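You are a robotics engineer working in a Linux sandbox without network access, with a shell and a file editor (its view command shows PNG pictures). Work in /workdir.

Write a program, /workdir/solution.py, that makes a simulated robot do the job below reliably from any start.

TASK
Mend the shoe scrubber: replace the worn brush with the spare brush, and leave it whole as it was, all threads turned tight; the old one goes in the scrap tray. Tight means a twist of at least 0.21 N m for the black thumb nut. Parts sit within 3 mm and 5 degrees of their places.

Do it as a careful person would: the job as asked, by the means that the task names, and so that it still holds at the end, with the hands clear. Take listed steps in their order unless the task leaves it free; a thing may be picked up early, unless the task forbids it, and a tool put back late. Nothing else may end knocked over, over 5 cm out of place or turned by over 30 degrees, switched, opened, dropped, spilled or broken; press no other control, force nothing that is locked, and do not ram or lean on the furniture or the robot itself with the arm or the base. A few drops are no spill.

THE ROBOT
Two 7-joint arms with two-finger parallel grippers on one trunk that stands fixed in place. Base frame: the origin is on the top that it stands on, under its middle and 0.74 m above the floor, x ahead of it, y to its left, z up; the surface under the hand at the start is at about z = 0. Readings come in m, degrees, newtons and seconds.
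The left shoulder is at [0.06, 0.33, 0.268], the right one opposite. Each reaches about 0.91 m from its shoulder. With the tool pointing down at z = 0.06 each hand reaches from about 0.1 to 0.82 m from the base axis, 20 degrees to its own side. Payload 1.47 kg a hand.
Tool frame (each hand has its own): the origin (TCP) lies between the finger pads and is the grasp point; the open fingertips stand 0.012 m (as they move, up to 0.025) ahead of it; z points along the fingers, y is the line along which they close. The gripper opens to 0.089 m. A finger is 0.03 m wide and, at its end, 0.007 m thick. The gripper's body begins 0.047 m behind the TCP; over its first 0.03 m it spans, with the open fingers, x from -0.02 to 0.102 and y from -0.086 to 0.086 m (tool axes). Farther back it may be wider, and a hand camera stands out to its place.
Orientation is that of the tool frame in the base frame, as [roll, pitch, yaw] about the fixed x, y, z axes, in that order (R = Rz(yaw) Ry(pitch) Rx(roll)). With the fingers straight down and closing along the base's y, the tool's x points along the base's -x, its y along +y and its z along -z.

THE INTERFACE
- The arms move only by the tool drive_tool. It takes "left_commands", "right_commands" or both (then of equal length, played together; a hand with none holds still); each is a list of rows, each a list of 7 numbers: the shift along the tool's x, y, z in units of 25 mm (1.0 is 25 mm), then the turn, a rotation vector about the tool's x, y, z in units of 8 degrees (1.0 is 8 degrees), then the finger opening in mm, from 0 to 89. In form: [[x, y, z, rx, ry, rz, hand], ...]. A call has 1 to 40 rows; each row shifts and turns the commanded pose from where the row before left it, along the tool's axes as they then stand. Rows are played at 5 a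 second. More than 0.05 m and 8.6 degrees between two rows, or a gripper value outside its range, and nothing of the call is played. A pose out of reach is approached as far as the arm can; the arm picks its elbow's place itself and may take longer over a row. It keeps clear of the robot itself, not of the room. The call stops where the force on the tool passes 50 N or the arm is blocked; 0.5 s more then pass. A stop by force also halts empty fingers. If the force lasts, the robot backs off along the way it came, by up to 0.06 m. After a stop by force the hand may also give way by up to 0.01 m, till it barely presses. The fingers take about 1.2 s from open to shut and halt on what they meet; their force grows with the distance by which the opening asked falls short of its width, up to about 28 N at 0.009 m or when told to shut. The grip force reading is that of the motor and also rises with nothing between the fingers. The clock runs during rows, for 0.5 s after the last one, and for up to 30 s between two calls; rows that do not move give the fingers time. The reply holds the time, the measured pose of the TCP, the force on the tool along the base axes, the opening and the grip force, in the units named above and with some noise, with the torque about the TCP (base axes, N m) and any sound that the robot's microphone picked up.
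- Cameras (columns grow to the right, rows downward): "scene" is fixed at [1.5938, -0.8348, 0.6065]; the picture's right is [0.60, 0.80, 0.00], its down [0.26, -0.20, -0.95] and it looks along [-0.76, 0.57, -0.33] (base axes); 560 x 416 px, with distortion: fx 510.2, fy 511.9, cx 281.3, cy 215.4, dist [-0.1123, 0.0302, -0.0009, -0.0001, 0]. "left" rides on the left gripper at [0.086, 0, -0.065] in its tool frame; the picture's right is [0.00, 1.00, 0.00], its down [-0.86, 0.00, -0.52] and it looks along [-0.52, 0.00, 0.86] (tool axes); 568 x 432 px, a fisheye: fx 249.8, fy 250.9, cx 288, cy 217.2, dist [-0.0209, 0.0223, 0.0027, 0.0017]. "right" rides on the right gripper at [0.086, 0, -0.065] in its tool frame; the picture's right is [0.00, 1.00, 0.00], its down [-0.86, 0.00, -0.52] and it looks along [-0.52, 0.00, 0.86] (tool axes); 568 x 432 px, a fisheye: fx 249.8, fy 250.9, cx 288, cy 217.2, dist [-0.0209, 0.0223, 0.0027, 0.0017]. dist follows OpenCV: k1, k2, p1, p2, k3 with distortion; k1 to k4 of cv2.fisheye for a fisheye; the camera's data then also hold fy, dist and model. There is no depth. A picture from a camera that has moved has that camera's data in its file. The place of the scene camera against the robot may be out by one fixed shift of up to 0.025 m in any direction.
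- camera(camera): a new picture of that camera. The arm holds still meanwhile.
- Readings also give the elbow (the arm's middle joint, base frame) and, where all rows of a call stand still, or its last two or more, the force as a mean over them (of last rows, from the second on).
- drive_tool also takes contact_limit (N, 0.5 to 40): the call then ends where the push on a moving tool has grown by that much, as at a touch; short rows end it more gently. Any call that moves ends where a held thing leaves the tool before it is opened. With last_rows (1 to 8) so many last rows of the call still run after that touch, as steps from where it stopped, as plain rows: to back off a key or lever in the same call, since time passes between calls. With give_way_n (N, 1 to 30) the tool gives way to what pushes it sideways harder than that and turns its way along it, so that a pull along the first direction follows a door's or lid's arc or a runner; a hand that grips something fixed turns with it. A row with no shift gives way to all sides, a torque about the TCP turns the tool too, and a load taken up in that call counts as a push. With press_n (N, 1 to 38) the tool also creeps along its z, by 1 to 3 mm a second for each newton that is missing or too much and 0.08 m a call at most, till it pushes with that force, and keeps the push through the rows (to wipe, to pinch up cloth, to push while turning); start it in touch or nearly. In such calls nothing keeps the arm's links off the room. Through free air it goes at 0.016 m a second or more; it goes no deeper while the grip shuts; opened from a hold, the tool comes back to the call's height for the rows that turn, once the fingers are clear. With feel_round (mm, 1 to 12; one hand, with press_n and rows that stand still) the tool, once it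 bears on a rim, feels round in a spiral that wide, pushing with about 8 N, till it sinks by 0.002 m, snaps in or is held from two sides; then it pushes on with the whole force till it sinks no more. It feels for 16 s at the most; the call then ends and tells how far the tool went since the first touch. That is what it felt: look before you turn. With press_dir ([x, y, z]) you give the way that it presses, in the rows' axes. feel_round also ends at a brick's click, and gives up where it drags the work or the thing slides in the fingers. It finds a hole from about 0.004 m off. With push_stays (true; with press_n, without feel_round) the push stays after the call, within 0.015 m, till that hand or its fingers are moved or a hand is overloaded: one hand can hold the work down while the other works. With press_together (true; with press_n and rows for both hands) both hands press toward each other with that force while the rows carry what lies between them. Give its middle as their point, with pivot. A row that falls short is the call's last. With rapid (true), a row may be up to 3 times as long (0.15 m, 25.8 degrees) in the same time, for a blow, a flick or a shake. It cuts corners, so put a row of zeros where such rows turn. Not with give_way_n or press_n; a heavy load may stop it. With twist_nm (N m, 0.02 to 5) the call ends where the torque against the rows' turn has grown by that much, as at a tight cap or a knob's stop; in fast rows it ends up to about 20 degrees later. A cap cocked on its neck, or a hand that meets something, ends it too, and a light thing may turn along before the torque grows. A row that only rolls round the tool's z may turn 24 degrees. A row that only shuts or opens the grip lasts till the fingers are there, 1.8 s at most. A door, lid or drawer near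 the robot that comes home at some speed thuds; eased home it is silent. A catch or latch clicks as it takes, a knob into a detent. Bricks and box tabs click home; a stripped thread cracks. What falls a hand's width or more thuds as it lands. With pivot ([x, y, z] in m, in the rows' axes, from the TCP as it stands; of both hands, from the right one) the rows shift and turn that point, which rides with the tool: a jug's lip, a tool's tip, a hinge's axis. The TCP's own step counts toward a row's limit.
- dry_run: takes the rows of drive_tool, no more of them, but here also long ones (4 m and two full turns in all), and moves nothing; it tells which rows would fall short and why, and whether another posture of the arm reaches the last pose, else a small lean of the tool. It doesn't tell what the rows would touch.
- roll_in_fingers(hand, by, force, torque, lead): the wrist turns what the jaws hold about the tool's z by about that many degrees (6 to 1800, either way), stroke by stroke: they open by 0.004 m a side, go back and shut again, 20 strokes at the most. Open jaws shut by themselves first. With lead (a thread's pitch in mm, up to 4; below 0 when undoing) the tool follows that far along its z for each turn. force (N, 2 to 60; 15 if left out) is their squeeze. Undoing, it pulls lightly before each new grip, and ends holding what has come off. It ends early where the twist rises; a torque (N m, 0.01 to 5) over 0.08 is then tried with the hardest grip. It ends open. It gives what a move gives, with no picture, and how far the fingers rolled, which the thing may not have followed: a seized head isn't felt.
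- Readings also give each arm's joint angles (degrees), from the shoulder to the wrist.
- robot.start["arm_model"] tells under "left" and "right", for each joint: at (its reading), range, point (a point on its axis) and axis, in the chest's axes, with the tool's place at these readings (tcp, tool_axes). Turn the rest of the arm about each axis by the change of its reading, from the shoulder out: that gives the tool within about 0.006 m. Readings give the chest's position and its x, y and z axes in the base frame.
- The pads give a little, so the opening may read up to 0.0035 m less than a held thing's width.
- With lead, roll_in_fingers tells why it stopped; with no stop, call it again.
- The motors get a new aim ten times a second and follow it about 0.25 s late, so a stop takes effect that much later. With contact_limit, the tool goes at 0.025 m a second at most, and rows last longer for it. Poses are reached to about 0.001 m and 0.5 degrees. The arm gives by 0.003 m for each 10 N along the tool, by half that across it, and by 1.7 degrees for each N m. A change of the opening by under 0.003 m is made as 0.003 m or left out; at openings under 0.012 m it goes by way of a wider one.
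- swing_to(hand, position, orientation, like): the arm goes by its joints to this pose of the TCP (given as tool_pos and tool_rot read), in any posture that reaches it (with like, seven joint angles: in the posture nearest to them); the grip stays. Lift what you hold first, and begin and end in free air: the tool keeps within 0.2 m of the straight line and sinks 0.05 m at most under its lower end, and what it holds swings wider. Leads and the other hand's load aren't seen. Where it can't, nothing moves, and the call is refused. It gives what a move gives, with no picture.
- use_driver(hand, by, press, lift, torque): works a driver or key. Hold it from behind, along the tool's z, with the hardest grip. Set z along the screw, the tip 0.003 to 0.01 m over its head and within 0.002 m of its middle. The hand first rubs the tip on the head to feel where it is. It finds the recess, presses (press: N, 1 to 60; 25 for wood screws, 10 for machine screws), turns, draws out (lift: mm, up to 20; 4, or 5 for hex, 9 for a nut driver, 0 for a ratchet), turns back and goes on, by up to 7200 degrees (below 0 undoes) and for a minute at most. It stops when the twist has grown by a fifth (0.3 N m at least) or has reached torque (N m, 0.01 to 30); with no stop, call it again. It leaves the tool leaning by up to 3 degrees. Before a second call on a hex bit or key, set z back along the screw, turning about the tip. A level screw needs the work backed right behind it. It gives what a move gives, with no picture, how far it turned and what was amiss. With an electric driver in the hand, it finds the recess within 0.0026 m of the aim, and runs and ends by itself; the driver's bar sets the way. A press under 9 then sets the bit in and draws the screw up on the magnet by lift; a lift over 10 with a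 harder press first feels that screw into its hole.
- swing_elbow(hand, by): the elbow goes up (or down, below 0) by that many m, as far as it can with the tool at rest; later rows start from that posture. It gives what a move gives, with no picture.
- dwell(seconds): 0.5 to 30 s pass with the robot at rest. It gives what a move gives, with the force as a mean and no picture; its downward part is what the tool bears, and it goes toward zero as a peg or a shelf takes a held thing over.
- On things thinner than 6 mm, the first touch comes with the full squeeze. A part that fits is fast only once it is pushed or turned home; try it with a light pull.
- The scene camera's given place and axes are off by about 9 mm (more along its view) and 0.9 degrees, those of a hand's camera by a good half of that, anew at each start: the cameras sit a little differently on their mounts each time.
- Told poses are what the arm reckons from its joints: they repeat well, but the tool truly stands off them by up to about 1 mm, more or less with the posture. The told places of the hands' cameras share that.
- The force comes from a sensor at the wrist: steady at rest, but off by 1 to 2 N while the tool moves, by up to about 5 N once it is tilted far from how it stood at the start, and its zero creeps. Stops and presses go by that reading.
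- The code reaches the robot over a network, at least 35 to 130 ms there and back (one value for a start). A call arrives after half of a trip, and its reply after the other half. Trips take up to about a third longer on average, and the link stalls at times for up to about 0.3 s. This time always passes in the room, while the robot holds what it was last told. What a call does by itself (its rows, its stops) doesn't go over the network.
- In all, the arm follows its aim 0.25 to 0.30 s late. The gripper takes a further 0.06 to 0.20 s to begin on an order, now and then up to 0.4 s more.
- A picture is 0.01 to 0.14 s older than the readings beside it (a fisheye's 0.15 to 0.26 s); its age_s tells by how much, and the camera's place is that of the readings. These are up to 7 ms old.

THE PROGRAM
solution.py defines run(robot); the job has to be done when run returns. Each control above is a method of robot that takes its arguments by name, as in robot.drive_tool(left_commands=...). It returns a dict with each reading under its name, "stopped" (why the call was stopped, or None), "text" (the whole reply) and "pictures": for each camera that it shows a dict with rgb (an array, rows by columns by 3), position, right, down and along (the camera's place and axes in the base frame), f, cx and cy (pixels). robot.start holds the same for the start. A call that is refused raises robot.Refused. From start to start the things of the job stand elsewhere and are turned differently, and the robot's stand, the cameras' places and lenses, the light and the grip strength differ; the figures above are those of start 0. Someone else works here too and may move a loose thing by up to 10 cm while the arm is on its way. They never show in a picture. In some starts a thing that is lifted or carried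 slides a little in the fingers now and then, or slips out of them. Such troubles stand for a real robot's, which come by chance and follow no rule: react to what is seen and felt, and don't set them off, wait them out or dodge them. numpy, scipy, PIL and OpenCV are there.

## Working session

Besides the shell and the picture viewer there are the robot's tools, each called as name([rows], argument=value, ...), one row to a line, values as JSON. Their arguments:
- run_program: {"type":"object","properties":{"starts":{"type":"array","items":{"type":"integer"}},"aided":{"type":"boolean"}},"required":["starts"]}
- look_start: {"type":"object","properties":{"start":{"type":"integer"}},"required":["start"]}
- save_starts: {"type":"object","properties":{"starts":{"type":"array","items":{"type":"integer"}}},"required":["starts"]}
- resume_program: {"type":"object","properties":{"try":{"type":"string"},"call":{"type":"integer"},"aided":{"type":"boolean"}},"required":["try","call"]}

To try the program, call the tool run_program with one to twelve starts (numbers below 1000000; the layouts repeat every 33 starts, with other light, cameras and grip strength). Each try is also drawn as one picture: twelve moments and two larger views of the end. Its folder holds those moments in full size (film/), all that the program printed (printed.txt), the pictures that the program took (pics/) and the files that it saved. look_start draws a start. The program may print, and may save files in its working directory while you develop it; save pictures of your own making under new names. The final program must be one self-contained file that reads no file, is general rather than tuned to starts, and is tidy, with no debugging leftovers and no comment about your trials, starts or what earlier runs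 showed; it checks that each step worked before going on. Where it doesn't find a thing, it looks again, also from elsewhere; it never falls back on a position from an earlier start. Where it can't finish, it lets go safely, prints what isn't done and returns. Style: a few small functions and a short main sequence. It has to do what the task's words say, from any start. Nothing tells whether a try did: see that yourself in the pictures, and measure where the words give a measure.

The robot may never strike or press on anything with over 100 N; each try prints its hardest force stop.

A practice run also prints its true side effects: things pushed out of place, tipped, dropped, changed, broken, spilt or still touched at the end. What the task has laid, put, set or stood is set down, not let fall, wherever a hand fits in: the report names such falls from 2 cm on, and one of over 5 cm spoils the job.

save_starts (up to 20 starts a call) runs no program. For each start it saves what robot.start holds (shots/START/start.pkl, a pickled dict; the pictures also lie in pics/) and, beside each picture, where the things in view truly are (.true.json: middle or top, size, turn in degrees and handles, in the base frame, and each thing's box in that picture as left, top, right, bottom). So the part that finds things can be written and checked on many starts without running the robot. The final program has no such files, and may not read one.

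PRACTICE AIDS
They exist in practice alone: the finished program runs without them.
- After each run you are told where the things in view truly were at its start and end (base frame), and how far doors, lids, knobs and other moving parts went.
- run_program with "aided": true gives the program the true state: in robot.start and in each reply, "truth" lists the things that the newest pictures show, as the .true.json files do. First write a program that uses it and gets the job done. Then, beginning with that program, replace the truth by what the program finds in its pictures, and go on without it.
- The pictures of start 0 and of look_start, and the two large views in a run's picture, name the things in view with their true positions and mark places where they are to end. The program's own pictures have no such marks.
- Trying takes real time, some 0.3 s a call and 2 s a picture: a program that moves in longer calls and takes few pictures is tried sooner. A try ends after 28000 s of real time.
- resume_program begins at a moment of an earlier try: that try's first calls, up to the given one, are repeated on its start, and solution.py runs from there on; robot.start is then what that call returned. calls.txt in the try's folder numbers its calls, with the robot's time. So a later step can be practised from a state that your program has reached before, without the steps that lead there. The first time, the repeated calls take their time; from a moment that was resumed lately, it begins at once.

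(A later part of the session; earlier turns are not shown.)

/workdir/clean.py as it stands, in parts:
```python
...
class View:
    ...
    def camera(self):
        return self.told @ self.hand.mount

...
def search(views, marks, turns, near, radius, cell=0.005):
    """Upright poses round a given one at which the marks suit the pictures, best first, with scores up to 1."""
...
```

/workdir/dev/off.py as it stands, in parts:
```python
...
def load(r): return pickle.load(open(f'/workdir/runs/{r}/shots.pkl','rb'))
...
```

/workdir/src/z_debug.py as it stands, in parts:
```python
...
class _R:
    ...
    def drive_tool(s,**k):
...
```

```bash
cd /workdir/src; cat b_vision.py z_debug.py p11.py mk.sh; ls ../runs | tail -20
```

```text
# ---------------------------------------------------------------- seeing

def ramp(values, zero, one):
    return np.clip((values - zero) / (one - zero), 0, 1)


def sample(image, pixels):
    """The image's values at a 2-D array of pixel positions."""
    return cv2.remap(image, pixels.astype(np.float32), None, cv2.INTER_LINEAR)


def table_white(picture):
    """The logarithm of the table's colour, as that camera shows it."""
    levels = np.log(picture['rgb'][:330].reshape(-1, 3) + 6.0)
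    tint = levels - levels[:, 1:2]
    grey = (norm(tint, axis=1) < 0.2) & (levels[:, 1] > 4.4)
    grey &= norm(tint - np.median(tint[grey], axis=0), axis=1) < 0.06
    return np.median(levels[grey], axis=0).astype(np.float32)


def sort_colours(rgb, white):
    """How surely each pixel has each of the colours that matter here."""
    levels = np.log(cv2.GaussianBlur(rgb, (0, 0), 0.6) + 6) - white
    light = levels[..., 1]
    warm, blue = levels[..., 0] - light, levels[..., 2] - light
    tint = np.hypot(warm, blue)
    green = ramp(warm, -0.06, -0.2)
    return dict(green=green, moss=green, red=ramp(warm, 0.45, 0.7), brass=ramp(blue, -0.2, -0.4) * ramp(warm, 0, 0.08),
                wood=ramp(warm, 0.06, 0.14) * ramp(warm, 0.6, 0.45) * ramp(blue, -0.1, -0.2) * ramp(blue, -0.95, -0.7),
                yellow=ramp(-blue - 1.5 * warm, 0.05, 0.2) * ramp(warm, 0, 0.08) * ramp(light, -0.1, -0.4),
                black=ramp(light, -0.25, -0.9) * ramp(tint, 0.25, 0.15),
                brown=ramp(light, -0.7, -1.2) * ramp(warm, -0.08, 0) * ramp(tint, 0.6, 0.4),
                pale=ramp(tint, 0.17, 0.1) * ramp(light, -0.85, -0.6))


class View:
    """One picture of a hand camera."""

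    def __init__(self, hand, picture):
        self.hand, self.picture, self.tool = hand, picture, hand.pose
        self.told = frame(*picture['position'])
        self.told[:3, :3] = Rotation.from_matrix(np.c_[picture['right'], picture['down'], picture['along']]).as_matrix()
        self.rgb = cv2.GaussianBlur(picture['rgb'].astype(np.float32), (0, 0), 0.6)
        self.colours = sort_colours(self.rgb, hand.white)
        self.past_fingers = np.zeros(self.rgb.shape[:2], np.float32)
        cv2.circle(self.past_fingers, (round(picture['cx']), round(picture['cy'])), 268, 1, -1)
        self.past_fingers[:4], self.past_fingers[-4:] = 0, 0
        self.blank(self.past_fingers, fingers(hand.width), self.tool, 0)
        self.past_load = self.past_fingers.copy()
        if hand.load:
            self.blank(self.past_load, hand.load.solids, self.tool @ hand.held, 0.004)

    @property
    def camera(self):
        return self.told @ self.hand.mount

    def pixels(self, points, pose=np.eye(4), camera=None):
        x, y, z = np.moveaxis(moved(inv(self.camera if camera is None else camera) @ pose, points), -1, 0)
        radius = np.hypot(x, y) + 1e-12
        angle = np.arctan2(radius, z)
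        scale = angle * np.polyval([*self.picture['dist'][::-1], 1], np.minimum(angle, 1.6) ** 2) / radius
        return np.stack([self.picture['f'] * scale * x + self.picture['cx'],
                         self.picture['fy'] * scale * y + self.picture['cy']], -1)

    def blank(self, mask, solids, pose, margin):
        for solid in solids:
            corners = self.pixels(lattice(solid.low - margin, solid.high + margin, (5, 5, 5)), pose)
            cv2.fillConvexPoly(mask, cv2.convexHull(corners.round().astype(np.int32)), 0)


def colour_map(views, colour, points):
    """How surely a 2-D array of points has a colour, near and steep views counting most; and which are seen at all."""
    total, weights = 0, 1e-9
    for view in views:
        pixels, ray = view.pixels(points), view.camera[:3, 3] - points
        weight = sample(view.past_load, pixels) * ray[..., 2].clip(0) ** 2 / norm(ray, axis=-1) ** 4
        total, weights = total + weight * sample(view.colours[colour], pixels), weights + weight
    return (total / weights).astype(np.float32), weights > 1e-3


def floor_grid(middle, radius, cell):
    count = 2 * round(radius / cell) + 1
    corner = np.array([count // 2 * cell, count // 2 * cell, 0])
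    return lattice(np.r_[middle, 0] - corner, np.r_[middle, 0] + corner, (count, count, 1)).reshape(count, count, 3)


def search(views, marks, turns, near, radius, cell=0.005):
    """Upright poses round a given one at which the marks suit the pictures, best first, with scores up to 1."""
    pad = int(max(norm(point[:2]) for point, _, _ in marks) / cell) + 1
    grid = floor_grid(near[:2, 3], radius + pad * cell, cell)
    size = len(grid) - 2 * pad
    layers = {}
    for point, colour, _ in marks:
        key = colour, round(point[2], 2)
        if key not in layers:
            shown, seen = colour_map(views, colour, grid + [0, 0, point[2]])
            layers[key] = np.where(seen, shown, np.float32(0.3))
    yaws = heading(near) + (np.arange(-180, 180, 4 * len(turns)) / len(turns) if len(turns) <= 2 else np.zeros(1))
    scores = np.zeros((len(yaws), size, size), np.float32)
    for score, yaw in zip(scores, yaws):
        shifts = np.round(moved(frame(yaw=yaw), np.array([mark[0] for mark in marks])) / cell).astype(int) + pad
        for (point, colour, weight), (i, j, _) in zip(marks, shifts):
            score += weight * layers[colour, round(point[2], 2)][i:i + size, j:j + size]
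    best = scores.max(0)
    peaks = np.argwhere((best == ndimage.maximum_filter(best, 9)) & (best > 0.15))
    found = [(best[i, j], frame(*grid[i + pad, j + pad], yaws[scores[:, i, j].argmax()])) for i, j in peaks]
    return sorted(found, key=lambda candidate: -candidate[0])


def resemblance(views, solids, pose):
    """How far the solids show their colours where they should be seen, judged by the one that does so least."""
    shares = [1.0]
    for solid in (solid for solid in solids if solid.colour in views[0].colours):
        shown, seen, points = 1.0, 2.0, core(solid)
        for view in views:
            covered = hidden(points, (inv(pose) @ view.camera)[:3, 3], [s for s in solids if s is not solid])
            pixels = view.pixels(points, pose)[None]
            weight = sample(view.past_load, pixels)[0] * ~covered
            shown, seen = shown + sample(view.colours[solid.colour], pixels)[0] @ weight, seen + weight.sum()
        shares.append(shown / seen if seen > 20 or solid is solids[0] else 1.0)
    return min(shares)


def rims(solid, eye):
    """The level edges where a solid turns away from the eye: points, outward directions and directions along them."""
    flat, normals = outline(solid, 0.004)
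    side_seen = (((eye[:2] - flat) * normals).sum(1) > 0) & (not solid.hole)
    for z, way in ((solid.low[2], -1), (solid.high[2], 1)):
        seen = side_seen != (way * (eye[2] - z) > 0)
        outward = np.c_[-normals, np.zeros(len(flat))] if solid.hole else np.c_[normals, np.full(len(flat), way)]
        yield np.c_[flat, np.full(len(flat), z)][seen], outward[seen], np.cross(outward[seen], [0, 0, 1])


def flanks(solid, eye):
    """The same for the two edges that run up its sides."""
    corners = lattice(solid.low[:2] + solid.corner, solid.high[:2] - solid.corner, (2, 2))
    rays = (corners - eye[:2]) / norm(corners - eye[:2], axis=1, keepdims=True)
    heights = np.arange(solid.low[2] + 0.002, solid.high[2] - 0.001, 0.003)[:, None]
    for aside in (rays[:, ::-1] * [-1, 1], rays[:, ::-1] * [1, -1]):
        outer = np.argmax(rays @ aside.mean(0))
        points = np.r_[corners[outer] + solid.corner * aside[outer], 0] + heights * [0, 0, 1]
        yield points, np.tile([*aside[outer], 0], (len(points), 1)), np.tile([0, 0, 1], (len(points), 1))


def silhouette(solids, eye, upright):
    """The solids' edges that the eye sees against a background, with the colours inside them."""
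    edges = []
    for solid in (solid for solid in solids if solid.colour not in (None, 'moss')):
        for points, outward, along in [*rims(solid, eye), *(() if upright else flanks(solid, eye))]:
            outside = points + 0.001 * outward * [1, 1, 0] * (-1 if solid.hole else 1)
            outside[:, 2] += np.copysign(0.0005, eye[2] - points[:, 2])
            seen = ~hidden(outside, eye, [s for s in solids if s is not solid])
            edges.append((points[seen], outward[seen], along[seen], np.full(seen.sum(), solid.colour)))
    return [np.concatenate(column) for column in zip(*edges)]


Edges = namedtuple('Edges', 'view points normals across pixels found blur')


def find_edges(view, solids, pose, reach, in_hand):
    """Look up to about `reach` pixels across each expected edge for a real one with the right colour inside it."""
    points, normals, along, colours = silhouette(solids, (inv(pose) @ view.camera)[:3, 3], tilt(pose) < 30)
    pixels = view.pixels(points, pose)
    shown = sample(view.past_fingers if in_hand else view.past_load, pixels[None])[0] > 0.99
    points, normals, along, colours, pixels = (column[shown] for column in (points, normals, along, colours, pixels))
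    if not shown.any():
        return Edges(view, points, normals, pixels, pixels, np.zeros(0, bool), np.zeros(0))
    along = view.pixels(points + 1e-4 * along, pose) - pixels
    along /= norm(along, axis=1, keepdims=True)
    across = along[:, ::-1] * [1, -1]
    across *= np.sign(((view.pixels(points + 1e-4 * normals, pose) - pixels) * across).sum(1, keepdims=True))
    steps = np.arange(-reach - 3, reach + 3.01, 0.5)
    lines = pixels[:, None] + across[:, None] * steps[:, None]
    profile = sum(sample(view.rgb, lines + k * along[:, None]) for k in (-1, 0, 1)) / 3
    slope = norm(profile[:, 2:] - profile[:, :-2], axis=2)[:, 5:-5]
    share = np.tile(-steps / 10, (len(lines), 1))
    for colour in set(colours) - {'any'}:
        share[colours == colour] = sample(view.colours[colour], lines[colours == colour])
    contrast = np.maximum(share[:, :-12], share[:, 3:-9]) - np.minimum(share[:, 12:], share[:, 9:-3])
    steps = steps[6:-6]
    score = slope.clip(0, 40) * contrast.clip(0, 1) * np.exp(-0.5 * (steps / reach) ** 2)
    score = score[:, 1:-1] * (slope[:, 1:-1] >= slope[:, :-2]) * (slope[:, 1:-1] > slope[:, 2:])
    best = score.argmax(1) + 1
    before, peak, after = (slope[np.arange(len(best)), best + k] for k in (-1, 0, 1))
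    offset = steps[best] + 0.25 * (before - after) / np.minimum(before - 2 * peak + after, -1e-6)
    ragged = np.isin(colours, BRISTLES) * 0.3 / norm(moved(pose, points) - view.camera[:3, 3], axis=1)
    return Edges(view, points, normals, across, pixels + across * offset.clip(-reach, reach)[:, None],
                 score.max(1) > 4, np.hypot(1, ragged))


BRISTLES = ('yellow', 'brown', 'moss')
FLAT = (0.03, 0.03, 0, 0, 0, 0.3)           # how far a fit may shift (m) and turn (radians) a thing along each axis
ASKEW = (0.03, 0.03, 0.03, 0.2, 0.2, 0.3)
SLIDE = (0.005, 0.001, 0.005, 0.02, 0.05, 0.02)   # the same for a load, in the axes of the tool
CAMERA_PLAY = (0.004, 0.004, 0.008, 0.008, 0.008, 0.008)
ROUGH, FINE = (14, 10, 7, 5, 3, 2, 2), (5, 3, 2, 2)


def fit(views, solids, guess, play, reaches=ROUGH, in_hand=False, calibrate=False):
    """The pose near the guess that lays the solids' edges on the pictures', and the share of them that it explains.

    A load moves about the grasp point. With `calibrate`, the place of the camera on its hand is corrected too.
    """
    hand = views[0].hand
    mount = hand.mount
    play = np.r_[play, np.multiply(CAMERA_PLAY, calibrate)]
    free = np.diag(play)[:, play > 0]
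    shift = np.zeros(free.shape[1])
    pivot = views[0].tool if in_hand else frame(*guess[:3, 3])

    def posed(trial):
        return pivot @ nudge((free @ trial)[:6]) @ inv(pivot) @ guess

    def misses(trial, edges):
        pose, camera = posed(trial), mount @ nudge((free @ trial)[6:])
        return np.concatenate([((e.view.pixels(e.points, pose, e.view.told @ camera) - e.pixels) * e.across).sum(1)
                               / e.blur for e in edges])

    for reach in reaches:
        edges = [find_edges(view, solids, posed(shift), reach, in_hand) for view in views]
        found = np.concatenate([e.found for e in edges])
        if found.sum() < 6:
            return guess, 0.0
        miss = misses(shift, edges)
        slopes = np.array([(misses(shift + 1e-4 * axis, edges) - miss) / 1e-4 for axis in np.eye(len(shift))]).T
        step = np.zeros(len(shift))
        for _ in range(6):
            weighted = slopes.T * found / (1 + ((miss + slopes @ step) / (0.25 * reach)) ** 2)
            step = -np.linalg.solve(weighted @ slopes + reach * np.eye(len(shift)), weighted @ miss + reach * shift)
        shift = shift + step
        hand.mount = mount @ nudge((free @ shift)[6:])
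    explained = found & (np.abs(miss + slopes @ step) < 1.2)
    lengthwise = np.abs(np.concatenate([e.normals for e in edges])[:, 0]) > 0.7
    shares = [explained[group].mean() for group in (lengthwise, ~lengthwise) if group.sum() >= 6]
    return posed(shift), min(shares, default=0.0)



# ======== debug wrapper
import sys, pickle, time, traceback
_run=run; _L=None; _shots=[]; _B=[None]; _truth=[[]]; _hook=[None]
def _show(T): return '(%.1f %.1f %.1f|%.1f %.1f %.1f)'%(*(T[:3,3]*1000),*Rotation.from_matrix(T[:3,:3]).as_euler('xyz',degrees=True))
def _log(*a): print(*a,file=_L); _L.flush()
def _tr(name):
    key={'thumb nut':'black thumb nut','side brush':'green side brush','scrubber':'shoe scrubber base','xx':'scrap'}.get(name,name)
    return [(t.get('centre'),t.get('yaw'),t.get('tilt')) for t in _truth[0] if t['name']==key]
class _R:
    def __init__(s,r): s.r=r; s.start=r.start; s.Refused=r.Refused; s.n=0; s.t=0
    def camera(s,camera):
        o=s.r.camera(camera=camera); s.n+=1
        if o.get('truth'): _truth[0]=o['truth']
        h=[h for h in _B[0].hands if h.name==camera][0]
        _shots.append(dict(tag=sys._getframe(2).f_code.co_name,cam=camera,pic=o['pictures'][camera],state={k:v for k,v in {**h.readings,**o}.items() if k!='pictures'},mount=h.mount.copy(),load=h.load and h.load.name,held=h.held))
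        _log('  #%d t%.0f look %d %s'%(s.n,s.t,len(_shots)-1,_shots[-1]['tag'])); return o
    def swing_to(s,**k):
        try: o=s.r.swing_to(**k)
        except s.Refused as e: _log('REFUSED',e,k); raise
        s.n+=1; s.t=o['clock']; h=k['hand']
        _log('  #%d t%.0f %s swing'%(s.n,s.t,h[0]),np.round(np.array(o[h+'_tool_pos'])*1000,1).tolist(),o[h+'_tool_rot'],'q',[round(x) for x in o[h+'_joint angles']],o['stopped']); return o
    def drive_tool(s,**k):
        h='left' if 'left_commands' in k else 'right'
        o=_hook[0](s,h,k) if _hook[0] else None
        if o is None: o=s.r.drive_tool(**k); s.n+=1
        s.t=o['clock']
        f=sys._getframe(2); names=[]
        while f and len(names)<3:
            if f.f_code.co_name not in('follow','move','w','travel'): names.append(f.f_code.co_name)
            f=f.f_back
        note=' | '.join(l for l in o['text'].split('\n') if l and not l.startswith(('left_','right_','chest','clock','stops so far')) and 'joints allow' not in l and not l.startswith('head pan'))
        _log('  #%d t%.0f %s %s n%d'%(s.n,s.t,h[0],'<'.join(names),len(k[h+'_commands'])),np.round(np.array(o[h+'_tool_pos'])*1000,1).tolist(),o[h+'_tool_rot'],'F',o[h+'_wrist_force'],'Tz',o[h+'_torque'][2],'w',o[h+'_gripper_width'],'q',[round(x) for x in o[h+'_joint angles']],note[:330])
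        return o
def _wrap(owner,name,after=None):
    fn=owner[name] if isinstance(owner,dict) else getattr(owner,name)
    def w(*a,**k):
        if after is None: _log('>>',name,[getattr(x,'name','') for x in a[1:3]])
        try: r=fn(*a,**k)
        except Trouble as e:
            if not getattr(e,'seen',0): _log('!!',name,repr(e)); e.seen=1
            raise
        if after: after(r,*a,**k)
        return r
    if isinstance(owner,dict): owner[name]=w
    else: setattr(owner,name,w)
_sights=[]
def _all(b): return [b.stand,b.leaflet,b.scrubber,b.tray,b.worn,b.spare,*b.nuts,*b.side_brushes]
def _state(b): return dict(poses=[t.pose for t in _all(b)],parts=[_all(b).index(p) for p in b.scrubber.parts],loads=[h.load and _all(b).index(h.load) for h in b.hands])
def run(robot):
    global _L
    _L=open('log.txt','w'); G=globals()
    for n in ('take','park','set_down','scrap','put_on','take_off','unscrew','screw_on','slide_home','withdraw'): _wrap(G,n)
    _wrap(G,'approach',lambda r,b,p:_log('   grasp',p.name,r[0].name,_show(r[1].pose),'regular' if not r[1].makeshift else 'tipped '+_show(r[1].tipped)))
    _wrap(Bench,'__init__',lambda r,b,*a:_B.__setitem__(0,b))
    _wrap(Bench,'survey',lambda r,b:_log('survey',[(t.name,_show(t.pose)) for t in b.things()]))
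    _wrap(Bench,'calibrate',lambda r,b,h:_log('mount',h.name,_show(h.mount)))
    _wrap(G,'fit',lambda r,v,s,g,p,*a,**k:p is ASKEW or _log('   fit',sys._getframe(2).f_code.co_name,len(v),_show(g),'->',_show(r[0]),'share %.2f'%r[1]))
    _wrap(G,'check_load',lambda r,h,v:_log('   held',_show(h.held),_tr(h.load.name)))
    _wrap(Bench,'sight',lambda r,b,v,t,pl,rad:(_log('   sight',t.name,r,_show(t.pose),_tr(t.name)),_sights.append(dict(last=len(_shots),n=len(v),name=t.name,place=pl,radius=rad,ok=r,level=t.level,pose=t.pose,truth=_tr(t.name),state=_state(b),index=_all(b).index(t)))))
    try: _run(_R(robot))
    except Exception: _log(traceback.format_exc()); print(traceback.format_exc()[-600:])
    finally:
        pickle.dump(_shots,open('shots.pkl','wb')); pickle.dump(_sights,open('sights.pkl','wb')); pickle.dump(getattr(_B[0],'bare',None),open('bare.pkl','wb'))

# repeated drops
_PLAN=[('spare',2),('nut',4),('side',3)]
def _run(robot):
    bench=Bench(robot); bench.survey(); rng=np.random.default_rng(int(robot.start['pictures']['left']['rgb'].sum()))
    for hand in reversed(bench.hands): persist(Bench.calibrate,bench,hand)
    for kind,n in _PLAN:
        part=dict(spare=bench.spare,nut=bench.nuts[0],side=bench.side_brushes[0])[kind]
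        for k in range(n):
            t0=robot.t
            try:
                seated=part in bench.scrubber.parts
                hand=persist(take,bench,part)
                a=hand.pose; b=bench.parking_places(hand)[0]@inv(hand.held) if seated else bench.places(part)[0]@inv(hand.held)
                u=rng.uniform(0.1,1 if kind!='spare' else .3); p=a.copy(); p[:2,3]=a[:2,3]+u*(b[:2,3]-a[:2,3])
                if hand.strain(p)<np.inf: bench.travel(hand,p)
                tl=rng.uniform(0,25); ax=rng.uniform(0,6.28) if kind=='nut' else rng.choice([0,np.pi])
                p=hand.pose; hand.move(p@nudge(np.radians([0,0,0,tl*np.cos(ax),tl*np.sin(ax),0])))
                part.pose,part.level,hand.load=frame(*(hand.pose@hand.held)[:2,3]),False,None
                _log('DROP',kind,_show(hand.pose),'on scrubber at',_show(inv(bench.scrubber.pose)@part.pose))
                w=hand.opening; hand.grip(hand.width+.008); hand.drive([STILL]*3); hand.grip(w); hand.move(p)
                def settle(bench,part):
                    if not part.level and not bench.hand_with(part): bench.locate(bench.nearest_hand(part),part)
                    if not part.level: take_off(bench,part)
                persist(settle,bench,part)
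                print('OK',kind,k,'%.0f s'%(robot.t-t0)); _log('RECOVERED')
            except Trouble as e:
                print('FAILED',kind,k,e); _log('FAILED',e)
                if any(h.load for h in bench.hands): withdraw(bench)
                break
    withdraw(bench)
#!/bin/bash
cd /workdir/src
cat a_head.py b_vision.py c_hand.py d_job.py > ../clean.py
if [ "$1" = clean ]; then cp ../clean.py ../solution.py; else cat ../clean.py z_debug.py $1 > ../solution.py; fi
python3 -m py_compile ../solution.py && wc -l ../clean.py
015_start105
015_start108
015_start109
015_start111
015_start118
015_start41
015_start62
016_start2
016_start3
016_start4
016_start6
017_start10
017_start7
017_start9
018_start105
018_start108
018_start111
018_start33
018_start41
018_start5
```

```bash
cd /workdir; grep -n -A200 ">> screw_on" runs/018_start108/log.txt | grep -E "spin<twist|tighten|swing_back|grip<screw" | head -60 | cut -c1-260; ls runs/018_start108; cat runs/018_start108/printed.txt | tail -20
```

```text
501-  #345 t680 l spin<twist<screw_on n9 [323.7, 107.1, 118.5] [-179.7, 0.3, 178.7] F [2.8, 1.9, -0.7] Tz 0.02 w 0.0316 q [5, -17, 36, 151, 15, 43, -152] 
502-  #346 t682 l grip<swing_back<screw_on n1 [322.6, 106.7, 118.3] [-179.7, 0.3, 178.7] F [0.4, 0.5, -0.2] Tz -0.01 w 0.0425 q [5, -17, 36, 152, 15, 43, -152] 
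503-  #347 t685 l spin<swing_back<screw_on n14 [322.5, 107.5, 118.5] [179.5, 0.1, 100.8] F [0.5, 0.5, -0.2] Tz -0.01 w 0.0425 q [-38, -57, 74, 147, 59, 70, 97] 
504-  #348 t686 l grip<screw_on<put_on n1 [323.0, 107.1, 118.8] [179.6, 0.1, 100.7] F [2.9, 0.1, -0.2] Tz -0.01 w 0.0316 q [-38, -57, 74, 147, 59, 70, 97] 
505-  #349 t691 l spin<twist<screw_on n14 [323.0, 107.1, 117.3] [-179.7, 0.3, 178.7] F [0.4, 0.8, -0.2] Tz -0.04 w 0.0316 q [3, -18, 38, 152, 16, 43, -153] 
506-  #350 t692 l grip<swing_back<screw_on n1 [323.0, 107.1, 117.3] [-179.7, 0.3, 178.7] F [0.2, 0.7, -0.4] Tz 0.0 w 0.0415 q [3, -18, 38, 152, 16, 43, -153] 
507-  #351 t696 l spin<swing_back<screw_on n15 [322.4, 107.8, 117.2] [179.5, 0.4, 100.9] F [0.4, 0.5, -0.5] Tz -0.01 w 0.0415 q [-38, -56, 74, 147, 59, 70, 97] 
508-  #352 t698 l grip<screw_on<put_on n1 [322.8, 107.9, 117.3] [179.5, 0.4, 100.9] F [0.6, 0.7, -0.3] Tz 0.0 w 0.0304 q [-38, -56, 74, 147, 59, 70, 97] 
509-  #353 t702 l spin<twist<screw_on n15 [322.2, 107.2, 115.9] [-179.8, 0.2, 178.1] F [-2.4, -0.3, 1.8] Tz 0.01 w 0.0301 q [4, -17, 37, 152, 15, 43, -153] 
510-  #354 t703 l grip<swing_back<screw_on n1 [323.3, 107.3, 115.8] [-179.8, 0.2, 178.6] F [0.2, 0.7, -0.3] Tz 0.0 w 0.0418 q [4, -17, 37, 152, 15, 43, -153] 
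511-  #355 t707 l spin<swing_back<screw_on n15 [323.1, 108.1, 117.2] [179.4, 0.3, 101.0] F [0.4, 0.8, -0.4] Tz -0.01 w 0.0418 q [-38, -56, 74, 147, 59, 70, 97] 
512-  #356 t708 l grip<screw_on<put_on n1 [322.8, 106.7, 117.3] [179.4, 0.4, 100.9] F [2.0, -1.3, -0.4] Tz 0.01 w 0.0313 q [-38, -56, 74, 147, 59, 69, 97] 
513-  #357 t712 l spin<twist<screw_on n15 [323.2, 107.2, 115.7] [-179.8, 0.4, 178.4] F [0.2, 1.0, -0.1] Tz -0.03 w 0.0307 q [3, -17, 38, 152, 16, 43, -153] 
514-  #358 t714 l grip<swing_back<screw_on n1 [323.3, 107.1, 115.8] [-179.8, 0.4, 178.5] F [0.2, 0.9, -0.3] Tz -0.01 w 0.0415 q [3, -17, 38, 152, 16, 43, -153] 
515-  #359 t717 l spin<swing_back<screw_on n15 [323.1, 107.6, 116.0] [179.7, 0.1, 100.8] F [0.3, 0.7, -0.6] Tz -0.01 w 0.0415 q [-38, -56, 75, 147, 59, 70, 97] 
516-  #360 t719 l grip<screw_on<put_on n1 [323.0, 107.7, 115.9] [179.7, 0.1, 100.8] F [0.1, 0.9, -0.3] Tz 0.02 w 0.0319 q [-38, -56, 75, 147, 59, 70, 97] 
517-  #361 t722 l spin<twist<screw_on n15 [322.4, 107.2, 114.8] [-179.7, 0.1, 178.5] F [-2.8, -0.9, 1.7] Tz 0.01 w 0.0319 q [5, -17, 36, 152, 15, 43, -152] 
518-  #362 t724 l grip<swing_back<screw_on n1 [322.4, 107.3, 114.8] [-179.7, 0.2, 178.3] F [0.2, 0.7, -0.5] Tz -0.01 w 0.0415 q [5, -17, 36, 152, 15, 43, -153] 
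519-  #363 t728 l spin<swing_back<screw_on n15 [323.8, 107.9, 114.6] [179.6, 0.1, 101.2] F [0.4, 0.7, -0.4] Tz -0.02 w 0.0415 q [-38, -54, 75, 147, 57, 67, 98] 
520-  #364 t729 l grip<screw_on<put_on n1 [322.9, 107.6, 114.4] [179.8, 0.1, 101.1] F [-2.1, 0.2, -0.2] Tz -0.02 w 0.0313 q [-38, -54, 75, 147, 57, 67, 98] 
521-  #365 t734 l spin<twist<screw_on n15 [322.2, 107.1, 113.0] [-179.6, 0.1, 178.7] F [-2.4, 0.0, 2.0] Tz 0.02 w 0.0313 q [7, -16, 34, 152, 14, 42, -152] 
522-  #366 t735 l grip<swing_back<screw_on n1 [323.0, 107.4, 112.8] [-179.8, 0.6, 178.7] F [0.4, 0.7, -0.4] Tz -0.01 w 0.0418 q [7, -16, 34, 152, 14, 42, -151] 
523-  #367 t739 l spin<swing_back<screw_on n15 [323.3, 107.4, 114.0] [179.5, 0.0, 101.1] F [0.2, 0.5, -0.3] Tz -0.02 w 0.0418 q [-37, -53, 75, 147, 57, 67, 98] 
524-  #368 t740 l grip<screw_on<put_on n1 [322.8, 107.6, 115.4] [179.6, 0.0, 101.1] F [-0.9, 0.5, -0.1] Tz -0.04 w 0.0301 q [-37, -53, 74, 147, 57, 67, 98] 
525-  #369 t744 l spin<twist<screw_on n15 [322.5, 106.9, 114.1] [-179.9, 0.1, 178.4] F [-0.5, 1.0, 3.9] Tz 0.01 w 0.0295 q [6, -16, 35, 152, 14, 43, -152] 
526-  #370 t746 l grip<swing_back<screw_on n1 [322.5, 107.0, 114.0] [-180.0, 0.1, 178.2] F [0.5, 0.6, -0.4] Tz -0.01 w 0.0418 q [6, -16, 35, 152, 14, 43, -152] 
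527-  #371 t750 l spin<swing_back<screw_on n15 [322.9, 107.7, 112.1] [179.6, 0.2, 101.4] F [0.5, 0.7, -0.2] Tz -0.01 w 0.0418 q [-37, -52, 75, 148, 56, 65, 99] 
528-  #372 t751 l grip<screw_on<put_on n1 [322.7, 107.8, 112.2] [179.6, 0.2, 101.4] F [0.0, 0.7, -0.2] Tz -0.01 w 0.0316 q [-37, -52, 75, 148, 56, 65, 99] 
529-  #373 t756 l spin<twist<screw_on n15 [322.4, 107.0, 110.8] [-179.8, 0.2, 177.9] F [-2.5, -0.5, 1.8] Tz -0.01 w 0.0316 q [8, -16, 33, 152, 13, 42, -152] 
530-  #374 t757 l grip<swing_back<screw_on n1 [323.1, 107.7, 110.8] [-179.8, 0.2, 178.4] F [0.3, 0.7, -0.4] Tz -0.01 w 0.0425 q [8, -16, 33, 152, 13, 42, -151] 
531-  #375 t761 l spin<swing_back<screw_on n15 [322.6, 107.3, 111.6] [179.5, 0.0, 100.9] F [0.4, 0.7, -0.2] Tz -0.01 w 0.0425 q [-37, -51, 75, 148, 56, 65, 99] 
532-  #376 t762 l grip<screw_on<put_on n1 [322.9, 107.4, 111.7] [179.5, 0.0, 100.9] F [1.6, 0.7, -0.1] Tz -0.01 w 0.0316 q [-37, -51, 75, 148, 56, 65, 99] 
533-  #377 t765 l spin<twist<screw_on n38 [323.1, 107.4, 111.5] [179.6, -0.1, 64.4] F [0.2, 0.9, -0.3] Tz -0.09 w 0.0316 q [-33, -44, 73, 148, 50, 59, 67] stopped in row 8 (left hand): the torque grew by the amount asked; the commanded pose is now the measured
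534-  #378 t766 l grip<swing_back<screw_on n1 [323.1, 107.6, 111.5] [179.5, -0.1, 64.5] F [0.5, 0.6, -0.4] Tz -0.01 w 0.0415 q [-33, -44, 73, 148, 50, 59, 67] 
535-  #379 t768 l spin<swing_back<screw_on n4 [322.9, 107.6, 111.3] [179.5, 0.2, 100.9] F [0.2, 0.3, -0.7] Tz -0.01 w 0.0415 q [-37, -51, 75, 148, 56, 65, 99] 
536-  #380 t769 l grip<screw_on<put_on n1 [322.8, 107.7, 111.4] [179.5, 0.2, 100.9] F [-1.3, 0.6, -0.3] Tz 0.0 w 0.0316 q [-37, -51, 75, 148, 56, 65, 99] 
537-  #381 t770 l spin<twist<tighten n3 [322.8, 107.7, 111.4] [179.6, 0.2, 97.0] F [2.4, 0.0, -0.4] Tz 0.11 w 0.0316 q [-36, -50, 75, 148, 56, 64, 95] 
538-  #382 t771 l spin<twist<tighten n3 [322.9, 107.7, 111.3] [179.7, 0.2, 93.2] F [-1.6, 1.4, 1.6] Tz 0.07 w 0.0316 q [-36, -49, 75, 148, 55, 63, 92] 
539-  #383 t773 l spin<twist<tighten n3 [323.0, 107.7, 111.2] [179.8, 0.2, 89.0] F [-1.0, 1.2, 1.6] Tz 0.14 w 0.0316 q [-36, -48, 74, 148, 54, 63, 88] 
540-  #384 t774 l spin<twist<tighten n3 [322.9, 107.8, 111.1] [179.6, 0.2, 85.3] F [-0.1, 0.7, 0.7] Tz 0.25 w 0.0316 q [-35, -48, 74, 148, 54, 62, 85] 
541-  #385 t776 l spin<twist<tighten n3 [322.9, 108.0, 111.0] [179.7, 0.1, 81.1] F [5.1, 0.5, -1.6] Tz 0.07 w 0.0316 q [-35, -47, 74, 148, 53, 61, 81] 
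542-  #386 t777 l spin<twist<tighten n3 [322.9, 108.0, 111.0] [179.9, 0.0, 77.4] F [0.4, 3.2, -0.3] Tz 0.22 w 0.0313 q [-35, -46, 74, 148, 53, 61, 78] 
543-  #387 t778 l spin<twist<tighten n3 [323.2, 107.6, 110.9] [179.8, -0.1, 73.1] F [0.6, 3.7, -0.5] Tz 0.12 w 0.0307 q [-35, -46, 74, 148, 52, 60, 74] 
544-  #388 t780 l spin<twist<tighten n3 [323.4, 108.0, 111.0] [179.9, -0.1, 69.0] F [3.9, 1.8, -2.4] Tz 0.04 w 0.0304 q [-34, -45, 74, 148, 51, 60, 70] 
545-  #389 t781 l spin<twist<tighten n3 [323.1, 107.3, 111.1] [179.7, -0.2, 65.3] F [-3.3, 3.8, -0.4] Tz 0.24 w 0.0295 q [-34, -44, 74, 148, 50, 59, 67] 
546-  #390 t782 l spin<twist<tighten n3 [323.1, 107.3, 111.1] [179.7, -0.1, 61.4] F [-1.1, 2.1, -0.4] Tz 0.36 w 0.0295 q [-33, -43, 73, 148, 50, 58, 64] 
547-  #391 t784 l spin<twist<tighten n3 [323.1, 107.4, 111.1] [179.9, -0.2, 57.5] F [-1.8, 1.0, -0.4] Tz 0.46 w 0.0295 q [-33, -42, 73, 148, 49, 58, 61] 
548-  #392 t786 l grip<screw_on<put_on n1 [322.8, 107.4, 110.0] [179.9, -0.2, 56.9] F [0.6, 0.7, -0.3] Tz -0.01 w 0.0443 q [-33, -42, 73, 148, 49, 58, 60] 
594-  #417 t827 r spin<twist<screw_on n9 [194.3, -65.7, 118.2] [-179.6, 0.3, -78.2] F [3.4, 5.7, -2.0] Tz 0.03 w 0.0301 q [-9, -68, 69, 155, 62, 78, 93] 
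595-  #418 t828 r grip<swing_back<screw_on n1 [194.3, -65.6, 118.1] [-179.7, 0.3, -78.4] F [-0.3, 0.1, 0.1] Tz -0.01 w 0.0415 q [-9, -68, 69, 155, 62, 78, 93] 
596-  #419 t832 r spin<swing_back<screw_on n15 [194.7, -68.5, 118.3] [179.8, 0.1, -155.6] F [-0.1, 0.6, -0.1] Tz -0.01 w 0.0415 q [34, -28, 30, 160, 20, 46, -157] 
597-  #420 t834 r grip<screw_on<put_on n1 [194.1, -67.3, 118.4] [179.8, 0.6, -155.6] F [-2.0, 3.2, -0.3] Tz 0.01 w 0.0313 q [34, -29, 31, 160, 20, 46, -156] 
598-  #421 t837 r spin<twist<screw_on n15 [195.0, -67.3, 117.4] [-179.8, 0.1, -78.1] F [0.5, 0.5, -0.2] Tz 0.0 w 0.0313 q [-9, -68, 69, 155, 62, 78, 93] 
599-  #422 t838 r grip<swing_back<screw_on n1 [195.0, -67.3, 117.4] [-179.7, 0.1, -78.1] F [0.2, 0.5, -0.6] Tz 0.0 w 0.0415 q [-9, -68, 69, 155, 62, 78, 93] 
600-  #423 t842 r spin<swing_back<screw_on n14 [195.0, -67.6, 117.2] [179.8, 0.3, -156.1] F [-0.1, 0.4, -0.2] Tz -0.01 w 0.0415 q [33, -29, 32, 160, 20, 46, -157] 
601-  #424 t843 r grip<screw_on<put_on n1 [194.9, -67.1, 117.3] [179.8, 0.3, -156.1] F [-1.6, 2.4, 0.5] Tz 0.01 w 0.0319 q [33, -29, 32, 160, 21, 46, -157] 
602-  #425 t847 r spin<twist<screw_on n15 [194.9, -66.7, 116.1] [-179.9, 0.0, -78.3] F [0.2, -1.0, 3.1] Tz 0.03 w 0.0319 q [-9, -68, 69, 155, 62, 78, 93] 
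603-  #426 t848 r grip<swing_back<screw_on n1 [194.8, -66.7, 116.1] [-179.4, 0.1, -78.3] F [0.0, 0.6, -0.8] Tz 0.0 w 0.0415 q [-8, -68, 69, 155, 62, 78, 93] 
604-  #427 t852 r spin<swing_back<screw_on n15 [194.4, -67.3, 115.5] [179.9, 0.3, -156.0] F [0.1, 0.1, -0.3] Tz 0.0 w 0.0415 q [33, -28, 32, 160, 21, 46, -157] 
605-  #428 t853 r grip<screw_on<put_on n1 [194.4, -67.1, 115.7] [179.9, 0.3, -156.0] F [0.2, 0.3, -0.1] Tz 0.01 w 0.0313 q [33, -28, 32, 160, 21, 46, -157] 
bare.pkl
calls.txt
film
film.png
log.txt
pics
printed.txt
shots.pkl
sights.pkl
solution.py
Trying again: the spare brush has been moved.
Trying again: the side brush slipped out of the fingers.
The scrubber is mended.
```

```bash
cd /workdir; grep -n "" runs/018_start108/calls.txt | tail -75 | cut -c1-200
```

```text
392:392 786.5 s drive_tool
393:393 788.2 s drive_tool
394:394 790.8 s drive_tool
395:395 793.1 s swing_to
396:396 795.8 s drive_tool
397:397 795.9 s camera
398:398 796.9 s drive_tool
399:399 802.6 s drive_tool
400:400 802.7 s camera
401:401 803.8 s drive_tool
402:402 806.4 s drive_tool
403:403 807.9 s drive_tool
404:404 809.7 s drive_tool
405:405 811.8 s drive_tool
406:406 814.6 s drive_tool
407:407 814.7 s camera
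408:408 815.2 s camera
409:409 818.5 s drive_tool
410:410 818.6 s camera
411:411 819.7 s drive_tool
412:412 819.8 s camera
413:413 821.0 s drive_tool
414:414 821.1 s camera
415:415 822.7 s drive_tool
416:416 824.3 s drive_tool
417:417 826.8 s drive_tool
418:418 828.5 s drive_tool
419:419 832.1 s drive_tool
420:420 833.6 s drive_tool
421:421 837.2 s drive_tool
422:422 838.5 s drive_tool
423:423 841.9 s drive_tool
424:424 843.1 s drive_tool
425:425 846.8 s drive_tool
426:426 847.9 s drive_tool
427:427 851.5 s drive_tool
428:428 852.8 s drive_tool
429:429 856.4 s drive_tool
430:430 857.5 s drive_tool
431:431 861.2 s drive_tool
432:432 862.7 s drive_tool
433:433 867.5 s drive_tool
434:434 868.8 s drive_tool
435:435 872.4 s drive_tool
436:436 873.9 s drive_tool
437:437 877.5 s drive_tool
438:438 878.8 s drive_tool
439:439 882.4 s drive_tool
440:440 883.9 s drive_tool
441:441 888.3 s drive_tool
442:442 889.8 s drive_tool
443:443 893.4 s drive_tool
444:444 894.6 s drive_tool
445:445 898.3 s drive_tool
446:446 900.4 s drive_tool
447:447 904.0 s drive_tool
448:448 905.5 s drive_tool
449:449 907.2 s drive_tool
450:450 908.2 s drive_tool
451:451 909.5 s drive_tool
452:452 910.7 s drive_tool
453:453 912.0 s drive_tool
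454:454 913.2 s drive_tool
455:455 914.5 s drive_tool
456:456 915.7 s drive_tool
457:457 917.0 s drive_tool
458:458 918.2 s drive_tool
459:459 919.5 s drive_tool
460:460 920.7 s drive_tool
461:461 922.4 s drive_tool
462:462 923.8 s drive_tool
463:463 924.7 s swing_to
464:464 926.1 s drive_tool
465:465 928.6 s drive_tool
466:466 932.1 s swing_to
```

```bash
cd /workdir; cat > solution.py <<'EOF'
import numpy as np
def run(robot):
    S=[0,0,0,0,0,0,19]
    for k in range(24):
        o=robot.drive_tool(left_commands=[[0,0,0,0,0,0.5,19],S,S,S,S])
        a=[o['left_torque'][2]]
        if k==0: print(o['text'][-900:])
        for j in range(2): a.append(robot.dwell(seconds=1.0)['left_torque'][2])
        b=[robot.drive_tool(left_commands=[S])['left_torque'][2] for j in range(3)]
        c=robot.camera(camera='left')
        t=[(t.get('yaw'),t['centre']) for t in c.get('truth',[]) if 'nut' in t['name']]
        t=min(t,key=lambda t:abs(t[1][1]-0.107)) if t else None
        print(k,o['left_tool_rot'][2],a,b,o['left_gripper_width'],o['left_gripper_force'],t and t[0], 'sound' in o['text'] and o['text'][-200:])
EOF
```

```text
(no output)
```

resume_program(try="018_start108", call=380, aided=true)

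```text
start 108: the program ran to its end; ended at 952 s after 168 calls; force stops 0; side effects: ss nut left is still touched; picture: runs/019_start108/film.png
truly, at the start (base frame, m): shoe scrubber base middle [0.26, 0.02, 0.048], turned -126.0 degrees; spare brush middle [0.349, 0.384, 0.026], turned 63.0 degrees; yellow sole brush middle [0.2, 0.064, 0.023], turned -126.0 degrees; yellow sole brush middle [0.319, -0.024, 0.023], turned -126.0 degrees; green side brush middle [0.313, 0.092, 0.052], turned 54.0 degrees; green side brush middle [0.207, -0.052, 0.052], turned -126.0 degrees; black thumb nut middle [0.324, 0.107, 0.093], turned -126.0 degrees; black thumb nut middle [0.196, -0.067, 0.093], turned -126.0 degrees; worn brush middle [0.26, 0.02, 0.023], turned -126.0 degrees; scrap top [0.44, -0.291, 0.004], turned -86.0 degrees; shoe scrubber leaflet middle [0.567, 0.072, 0.133], turned -95.0 degrees; brush rest middle [0.395, 0.338, 0.008], turned -91.0 degrees; scrap tray middle [0.44, -0.291, 0.018], turned -86.0 degrees
truly, at the end (base frame, m): shoe scrubber base middle [0.259, 0.021, 0.048], turned -126.0 degrees; spare brush middle [0.259, 0.021, 0.023], turned -126.0 degrees; yellow sole brush middle [0.199, 0.064, 0.023], turned -126.0 degrees; yellow sole brush middle [0.319, -0.023, 0.023], turned -126.0 degrees; green side brush middle [0.312, 0.093, 0.052], turned 54.0 degrees; green side brush middle [0.206, -0.051, 0.052], turned -127.0 degrees; black thumb nut middle [0.323, 0.108, 0.093], turned -70.0 degrees; black thumb nut middle [0.301, -0.21, 0.011], turned -91.0 degrees; worn brush middle [0.439, -0.287, 0.02], turned -87.0 degrees; scrap top [0.44, -0.291, 0.004], turned -86.0 degrees; shoe scrubber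 leaflet middle [0.567, 0.072, 0.133], turned -95.0 degrees; brush rest middle [0.395, 0.338, 0.008], turned -91.0 degrees; scrap tray middle [0.44, -0.291, 0.018], turned -86.0 degrees
rot: [179.6, 0.2, 97.0]
left_wrist_force: [0.6, 0.9, -0.3]
left_mean force: [0.48, 0.6, -0.37]
left_torque: [-0.07, 0.13, 0.05]
left_gripper_width: 0.0316
left_gripper_force: 27.5
left_joint angles: [-36.3, -50.4, 74.7, 147.8, 55.6, 64.0, 95.3]
left_elbow: [-0.0849, 0.1611, 0.4651]
right_tool_pos: [0.1451, -0.6499, 0.3603]
right_tool_rot: [-179.9, 0.0, -74.9]
right_wrist_force: [-0.1, 0.3, -0.4]
right_mean force: [0.12, 0.49, -0.5]
right_torque: [-0.05, -0.01, 0.0]
right_gripper_width: 0.0725
right_gripper_force: 0.1
right_joint angles: [-71.6, -28.2, -2.7, 121.7, -1.2, 86.4, 1.0]
right_elbow: [0.0293, -0.2432, 0.5511]
left joints allow a turn about the tool's z of: [310.0, -90.0]
chest position: [0.0001, 0.0, 0.2681]
chest axes: [[1.0, 0.0, 0.0], [0.0, 1.0, 0.0], [0.0, 0.0, 1.0]]
0 97.0 [0.05, 0.04, 0.02] [0.02, 0.02, 0.02] 0.0316 27.5 -34.0 False
1 93.0 [0.03, -0.05, -0.14] [-0.15, -0.07, 0.08] 0.0316 27.8 -37.0 False
2 89.0 [0.03, 0.03, 0.04] [-0.18, 0.06, -0.15] 0.0316 27.4 -40.0 False
3 84.8 [0.01, 0.01, -0.22] [-0.1, 0.04, -0.03] 0.0316 27.7 -43.0 False
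4 80.9 [0.02, -0.22, -0.15] [-0.11, -0.08, -0.18] 0.0313 27.4 -42.0 False
5 76.9 [0.1, -0.03, -0.22] [-0.1, -0.17, -0.21] 0.0307 28.5 -41.0 False
6 72.7 [-0.14, -0.2, -0.2] [-0.1, 0.0, 0.03] 0.0295 27.6 -40.0 False
7 68.9 [-0.03, 0.06, -0.01] [-0.12, -0.15, -0.07] 0.0295 27.4 -44.0 False
8 64.9 [0.06, -0.01, -0.02] [-0.1, 0.03, 0.19] 0.0295 27.4 -47.0 False
9 61.1 [-0.05, 0.23, -0.1] [0.19, 0.26, -0.04] 0.0295 27.6 -51.0 False
10 57.2 [0.38, 0.36, 0.2] [0.26, -0.08, 0.32] 0.0295 28.0 -54.0 False
11 53.4 [0.53, 0.11, 0.04] [0.17, -0.11, -0.08] 0.0295 27.8 -58.0 False
12 49.4 [0.07, 0.22, 0.4] [-0.08, 0.15, 0.31] 0.0295 28.1 -61.0 False
13 45.5 [0.62, 0.49, 0.32] [0.31, 0.11, 0.42] 0.0301 28.1 -65.0 False
14 41.6 [0.67, 0.16, 0.46] [0.33, 0.16, 0.06] 0.0301 28.6 -68.0 False
15 37.6 [0.46, 0.51, -0.01] [0.0, -0.03, 0.0] 0.0304 27.6 -69.0 False
16 33.6 [0.34, 0.29, 0.12] [0.4, 0.39, 0.11] 0.0307 28.5 -70.0 False
17 29.7 [0.27, 0.39, 0.18] [0.23, 0.16, 0.26] 0.0313 27.4 -70.0 False
18 25.5 [0.49, 0.19, 0.04] [0.42, 0.23, 0.04] 0.0316 28.0 -71.0 False
19 21.4 [0.4, 0.04, 0.07] [-0.14, -0.05, -0.02] 0.0319 27.7 -71.0 False
20 17.2 [0.14, -0.11, -0.02] [-0.19, 0.21, -0.1] 0.0319 27.9 -71.0 False
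21 13.0 [0.15, -0.04, -0.12] [-0.01, -0.13, 0.09] 0.0316 27.8 -71.0 False
22 9.2 [0.19, 0.0, 0.03] [-0.26, 0.01, -0.12] 0.0313 27.5 -71.0 False
23 5.1 [-0.01, 0.09, -0.08] [0.03, -0.41, -0.22] 0.0307 28.0 -70.0 False
```

```bash
cd /workdir; cat > solution.py <<'EOF'
import numpy as np
def note(o): return ' | '.join(l for l in o['text'].split('\n') if l and not l.startswith(('left_','right_','chest','clock','stops so far')) and 'joints allow' not in l and not l.startswith('head pan'))[:500]
def run(robot):
    def yaw():
        c=robot.camera(camera='left')
        t=[(t.get('yaw'),t['centre']) for t in c.get('truth',[]) if 'nut' in t['name']]
        return min(t,key=lambda t:abs(t[1][1]-0.107)) if t else None
    print(yaw())
    for tq in (0.15,0.21,0.25,0.3,0.35,0.4,0.5,0.7):
        o=robot.roll_in_fingers(hand='left',by=90,force=20,torque=tq,lead=1.25)
        print(tq,o['clock'],o['left_tool_rot'],o['left_tool_pos'],o['left_gripper_width'],note(o),yaw())
EOF
```

```text
(no output)
```

resume_program(try="018_start108", call=379, aided=true)

```text
start 108: the program ran to its end; ended at 875 s after 17 calls; force stops 0; side effects: none; picture: runs/020_start108/film.png
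truly, at the start (base frame, m): shoe scrubber base middle [0.26, 0.02, 0.048], turned -126.0 degrees; spare brush middle [0.349, 0.384, 0.026], turned 63.0 degrees; yellow sole brush middle [0.2, 0.064, 0.023], turned -126.0 degrees; yellow sole brush middle [0.319, -0.024, 0.023], turned -126.0 degrees; green side brush middle [0.313, 0.092, 0.052], turned 54.0 degrees; green side brush middle [0.207, -0.052, 0.052], turned -126.0 degrees; black thumb nut middle [0.324, 0.107, 0.093], turned -126.0 degrees; black thumb nut middle [0.196, -0.067, 0.093], turned -126.0 degrees; worn brush middle [0.26, 0.02, 0.023], turned -126.0 degrees; scrap top [0.44, -0.291, 0.004], turned -86.0 degrees; shoe scrubber leaflet middle [0.567, 0.072, 0.133], turned -95.0 degrees; brush rest middle [0.395, 0.338, 0.008], turned -91.0 degrees; scrap tray middle [0.44, -0.291, 0.018], turned -86.0 degrees
truly, at the end (base frame, m): shoe scrubber base middle [0.26, 0.02, 0.048], turned -126.0 degrees; spare brush middle [0.26, 0.02, 0.023], turned -126.0 degrees; yellow sole brush middle [0.2, 0.064, 0.023], turned -126.0 degrees; yellow sole brush middle [0.319, -0.024, 0.023], turned -126.0 degrees; green side brush middle [0.312, 0.092, 0.052], turned 54.0 degrees; green side brush middle [0.206, -0.052, 0.052], turned -127.0 degrees; black thumb nut middle [0.324, 0.107, 0.093], turned -70.0 degrees; worn brush middle [0.439, -0.287, 0.02], turned -87.0 degrees; scrap top [0.44, -0.291, 0.004], turned -86.0 degrees; shoe scrubber leaflet middle [0.567, 0.072, 0.133], turned -95.0 degrees; brush rest middle [0.395, 0.338, 0.008], turned -91.0 degrees; scrap tray middle [0.44, -0.291, 0.018], turned -86.0 degrees
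(-30.0, [0.324, 0.107, 0.094])
0.15 780.6 [179.9, 0.2, 92.2] [0.3229, 0.1076, 0.1113] 0.0477 fingers rolled: 1.0 | strokes: 2 | stopped: the twist at the wrist rose to the torque asked for (-39.0, [0.324, 0.107, 0.093])
0.21 793.8 [-180.0, 0.2, 88.0] [0.323, 0.1076, 0.111] 0.0477 fingers rolled: 1.0 | strokes: 2 | stopped: the twist at the wrist rose to the torque asked for (-44.0, [0.324, 0.107, 0.093])
0.25 806.7 [-179.9, 0.2, 82.8] [0.3232, 0.1075, 0.1105] 0.0471 fingers rolled: 1.0 | strokes: 2 | stopped: the twist at the wrist rose to the torque asked for (-42.0, [0.324, 0.107, 0.093])
0.3 820.2 [-179.9, 0.1, 65.3] [0.3233, 0.1073, 0.1102] 0.0465 fingers rolled: 1.0 | strokes: 2 | stopped: the twist at the wrist rose to the torque asked for (-48.0, [0.324, 0.107, 0.093])
0.35 832.7 [-179.8, 0.0, 61.2] [0.3233, 0.1075, 0.1097] 0.0443 fingers rolled: 0.0 | strokes: 2 | stopped: the twist at the wrist rose to the torque asked for (-52.0, [0.324, 0.107, 0.093])
0.4 845.2 [-179.9, 0.0, 59.7] [0.3233, 0.1077, 0.1095] 0.0443 fingers rolled: 1.0 | strokes: 2 | stopped: the twist at the wrist rose to the torque asked for (-53.0, [0.324, 0.107, 0.093])
0.5 858.1 [-179.9, 0.1, 54.8] [0.3237, 0.1077, 0.1092] 0.0443 fingers rolled: 1.0 | strokes: 2 | stopped: the twist at the wrist rose to the torque asked for (-58.0, [0.324, 0.107, 0.093])
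0.7 874.6 [180.0, 0.2, -42.6] [0.3239, 0.1061, 0.1087] 0.044 fingers rolled: 90.0 | strokes: 3 (-70.0, [0.324, 0.107, 0.093])
```

```bash
cd /workdir; python3 - <<'EOF'
import re,glob,pickle
for f in sorted(glob.glob('runs/01[58]_*/log.txt')):
    seq=[];out=[]
    for l in open(f):
        if '<tighten' in l:
            seq.append(re.search(r'Tz (\S+) w (\S+)',l).groups())
        elif seq and ' #' in l:
            out.append(seq);seq=[]
    try:
        sh=pickle.load(open(f.replace('log.txt','shots.pkl'),'rb'))
        g=max(max(s['state'].get('left_gripper_force',0),s['state'].get('right_gripper_force',0)) for s in sh)
    except Exception as e: g=None
    print(f[5:-8],g)
    for s in out: print('   ',' '.join('%d'%round(float(a)*100) for a,b in s),'| w',s[0][1],s[-1][1])
EOF
```

```text
015_start101 28.2
    2 18 13 15 -2 12 34 12 47 36 61 | w 0.0316 0.0297
    15 16 15 2 10 9 19 53 45 | w 0.0313 0.0297
015_start102 28.4
    18 23 15 30 45 17 30 24 17 22 12 22 36 56 | w 0.0316 0.0296
    13 16 18 28 33 15 20 7 19 1 -13 17 24 38 15 53 | w 0.032 0.0299
015_start103 28.4
    6 4 22 22 35 41 | w 0.031 0.031
    11 11 19 20 28 14 4 -1 10 36 28 43 | w 0.032 0.0295
015_start105 0.5
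015_start108 0.2
015_start109 28.5
    -3 21 16 27 18 26 31 47 63 | w 0.0294 0.0301
    6 21 16 10 33 52 53 | w 0.0314 0.0314
015_start111 28.5
015_start118 28.5
    17 18 17 27 27 24 37 35 13 24 17 21 20 1 30 31 27 55 | w 0.0314 0.0301
    9 9 21 10 17 31 25 37 41 | w 0.0314 0.0294
015_start41 28.7
    10 11 15 15 4 27 34 32 24 54 | w 0.0312 0.0295
    8 16 19 9 40 38 49 | w 0.03 0.0295
015_start62 28.4
    12 12 7 26 31 25 36 | w 0.0315 0.0315
    8 16 13 15 21 29 32 42 | w 0.0312 0.0295
018_start105 28.3
    11 10 14 25 34 44 | w 0.0308 0.0308
    6 5 20 22 13 18 5 -18 27 17 12 23 21 46 33 | w 0.0316 0.0312
018_start108 28.7
    11 7 14 25 7 22 12 4 24 36 46 | w 0.0316 0.0295
    7 8 18 20 32 40 30 | w 0.0316 0.0316
018_start111 28.3
    8 8 14 23 51 37 | w 0.03 0.0296
    0 20 17 8 28 28 20 8 21 17 1 7 45 11 28 28 59 | w 0.0315 0.0308
018_start33 28.4
    6 14 17 10 11 33 23 49 | w 0.0317 0.0295
    7 15 11 21 20 35 42 | w 0.03 0.0295
018_start41 28.3
    10 14 16 9 5 10 27 26 47 | w 0.0316 0.0295
    6 12 13 25 34 39 46 | w 0.03 0.0295
018_start5 28.5
    9 18 9 14 29 31 41 | w 0.0301 0.0295
    0 1 29 27 2 7 14 10 13 17 45 34 36 | w 0.032 0.0295
```

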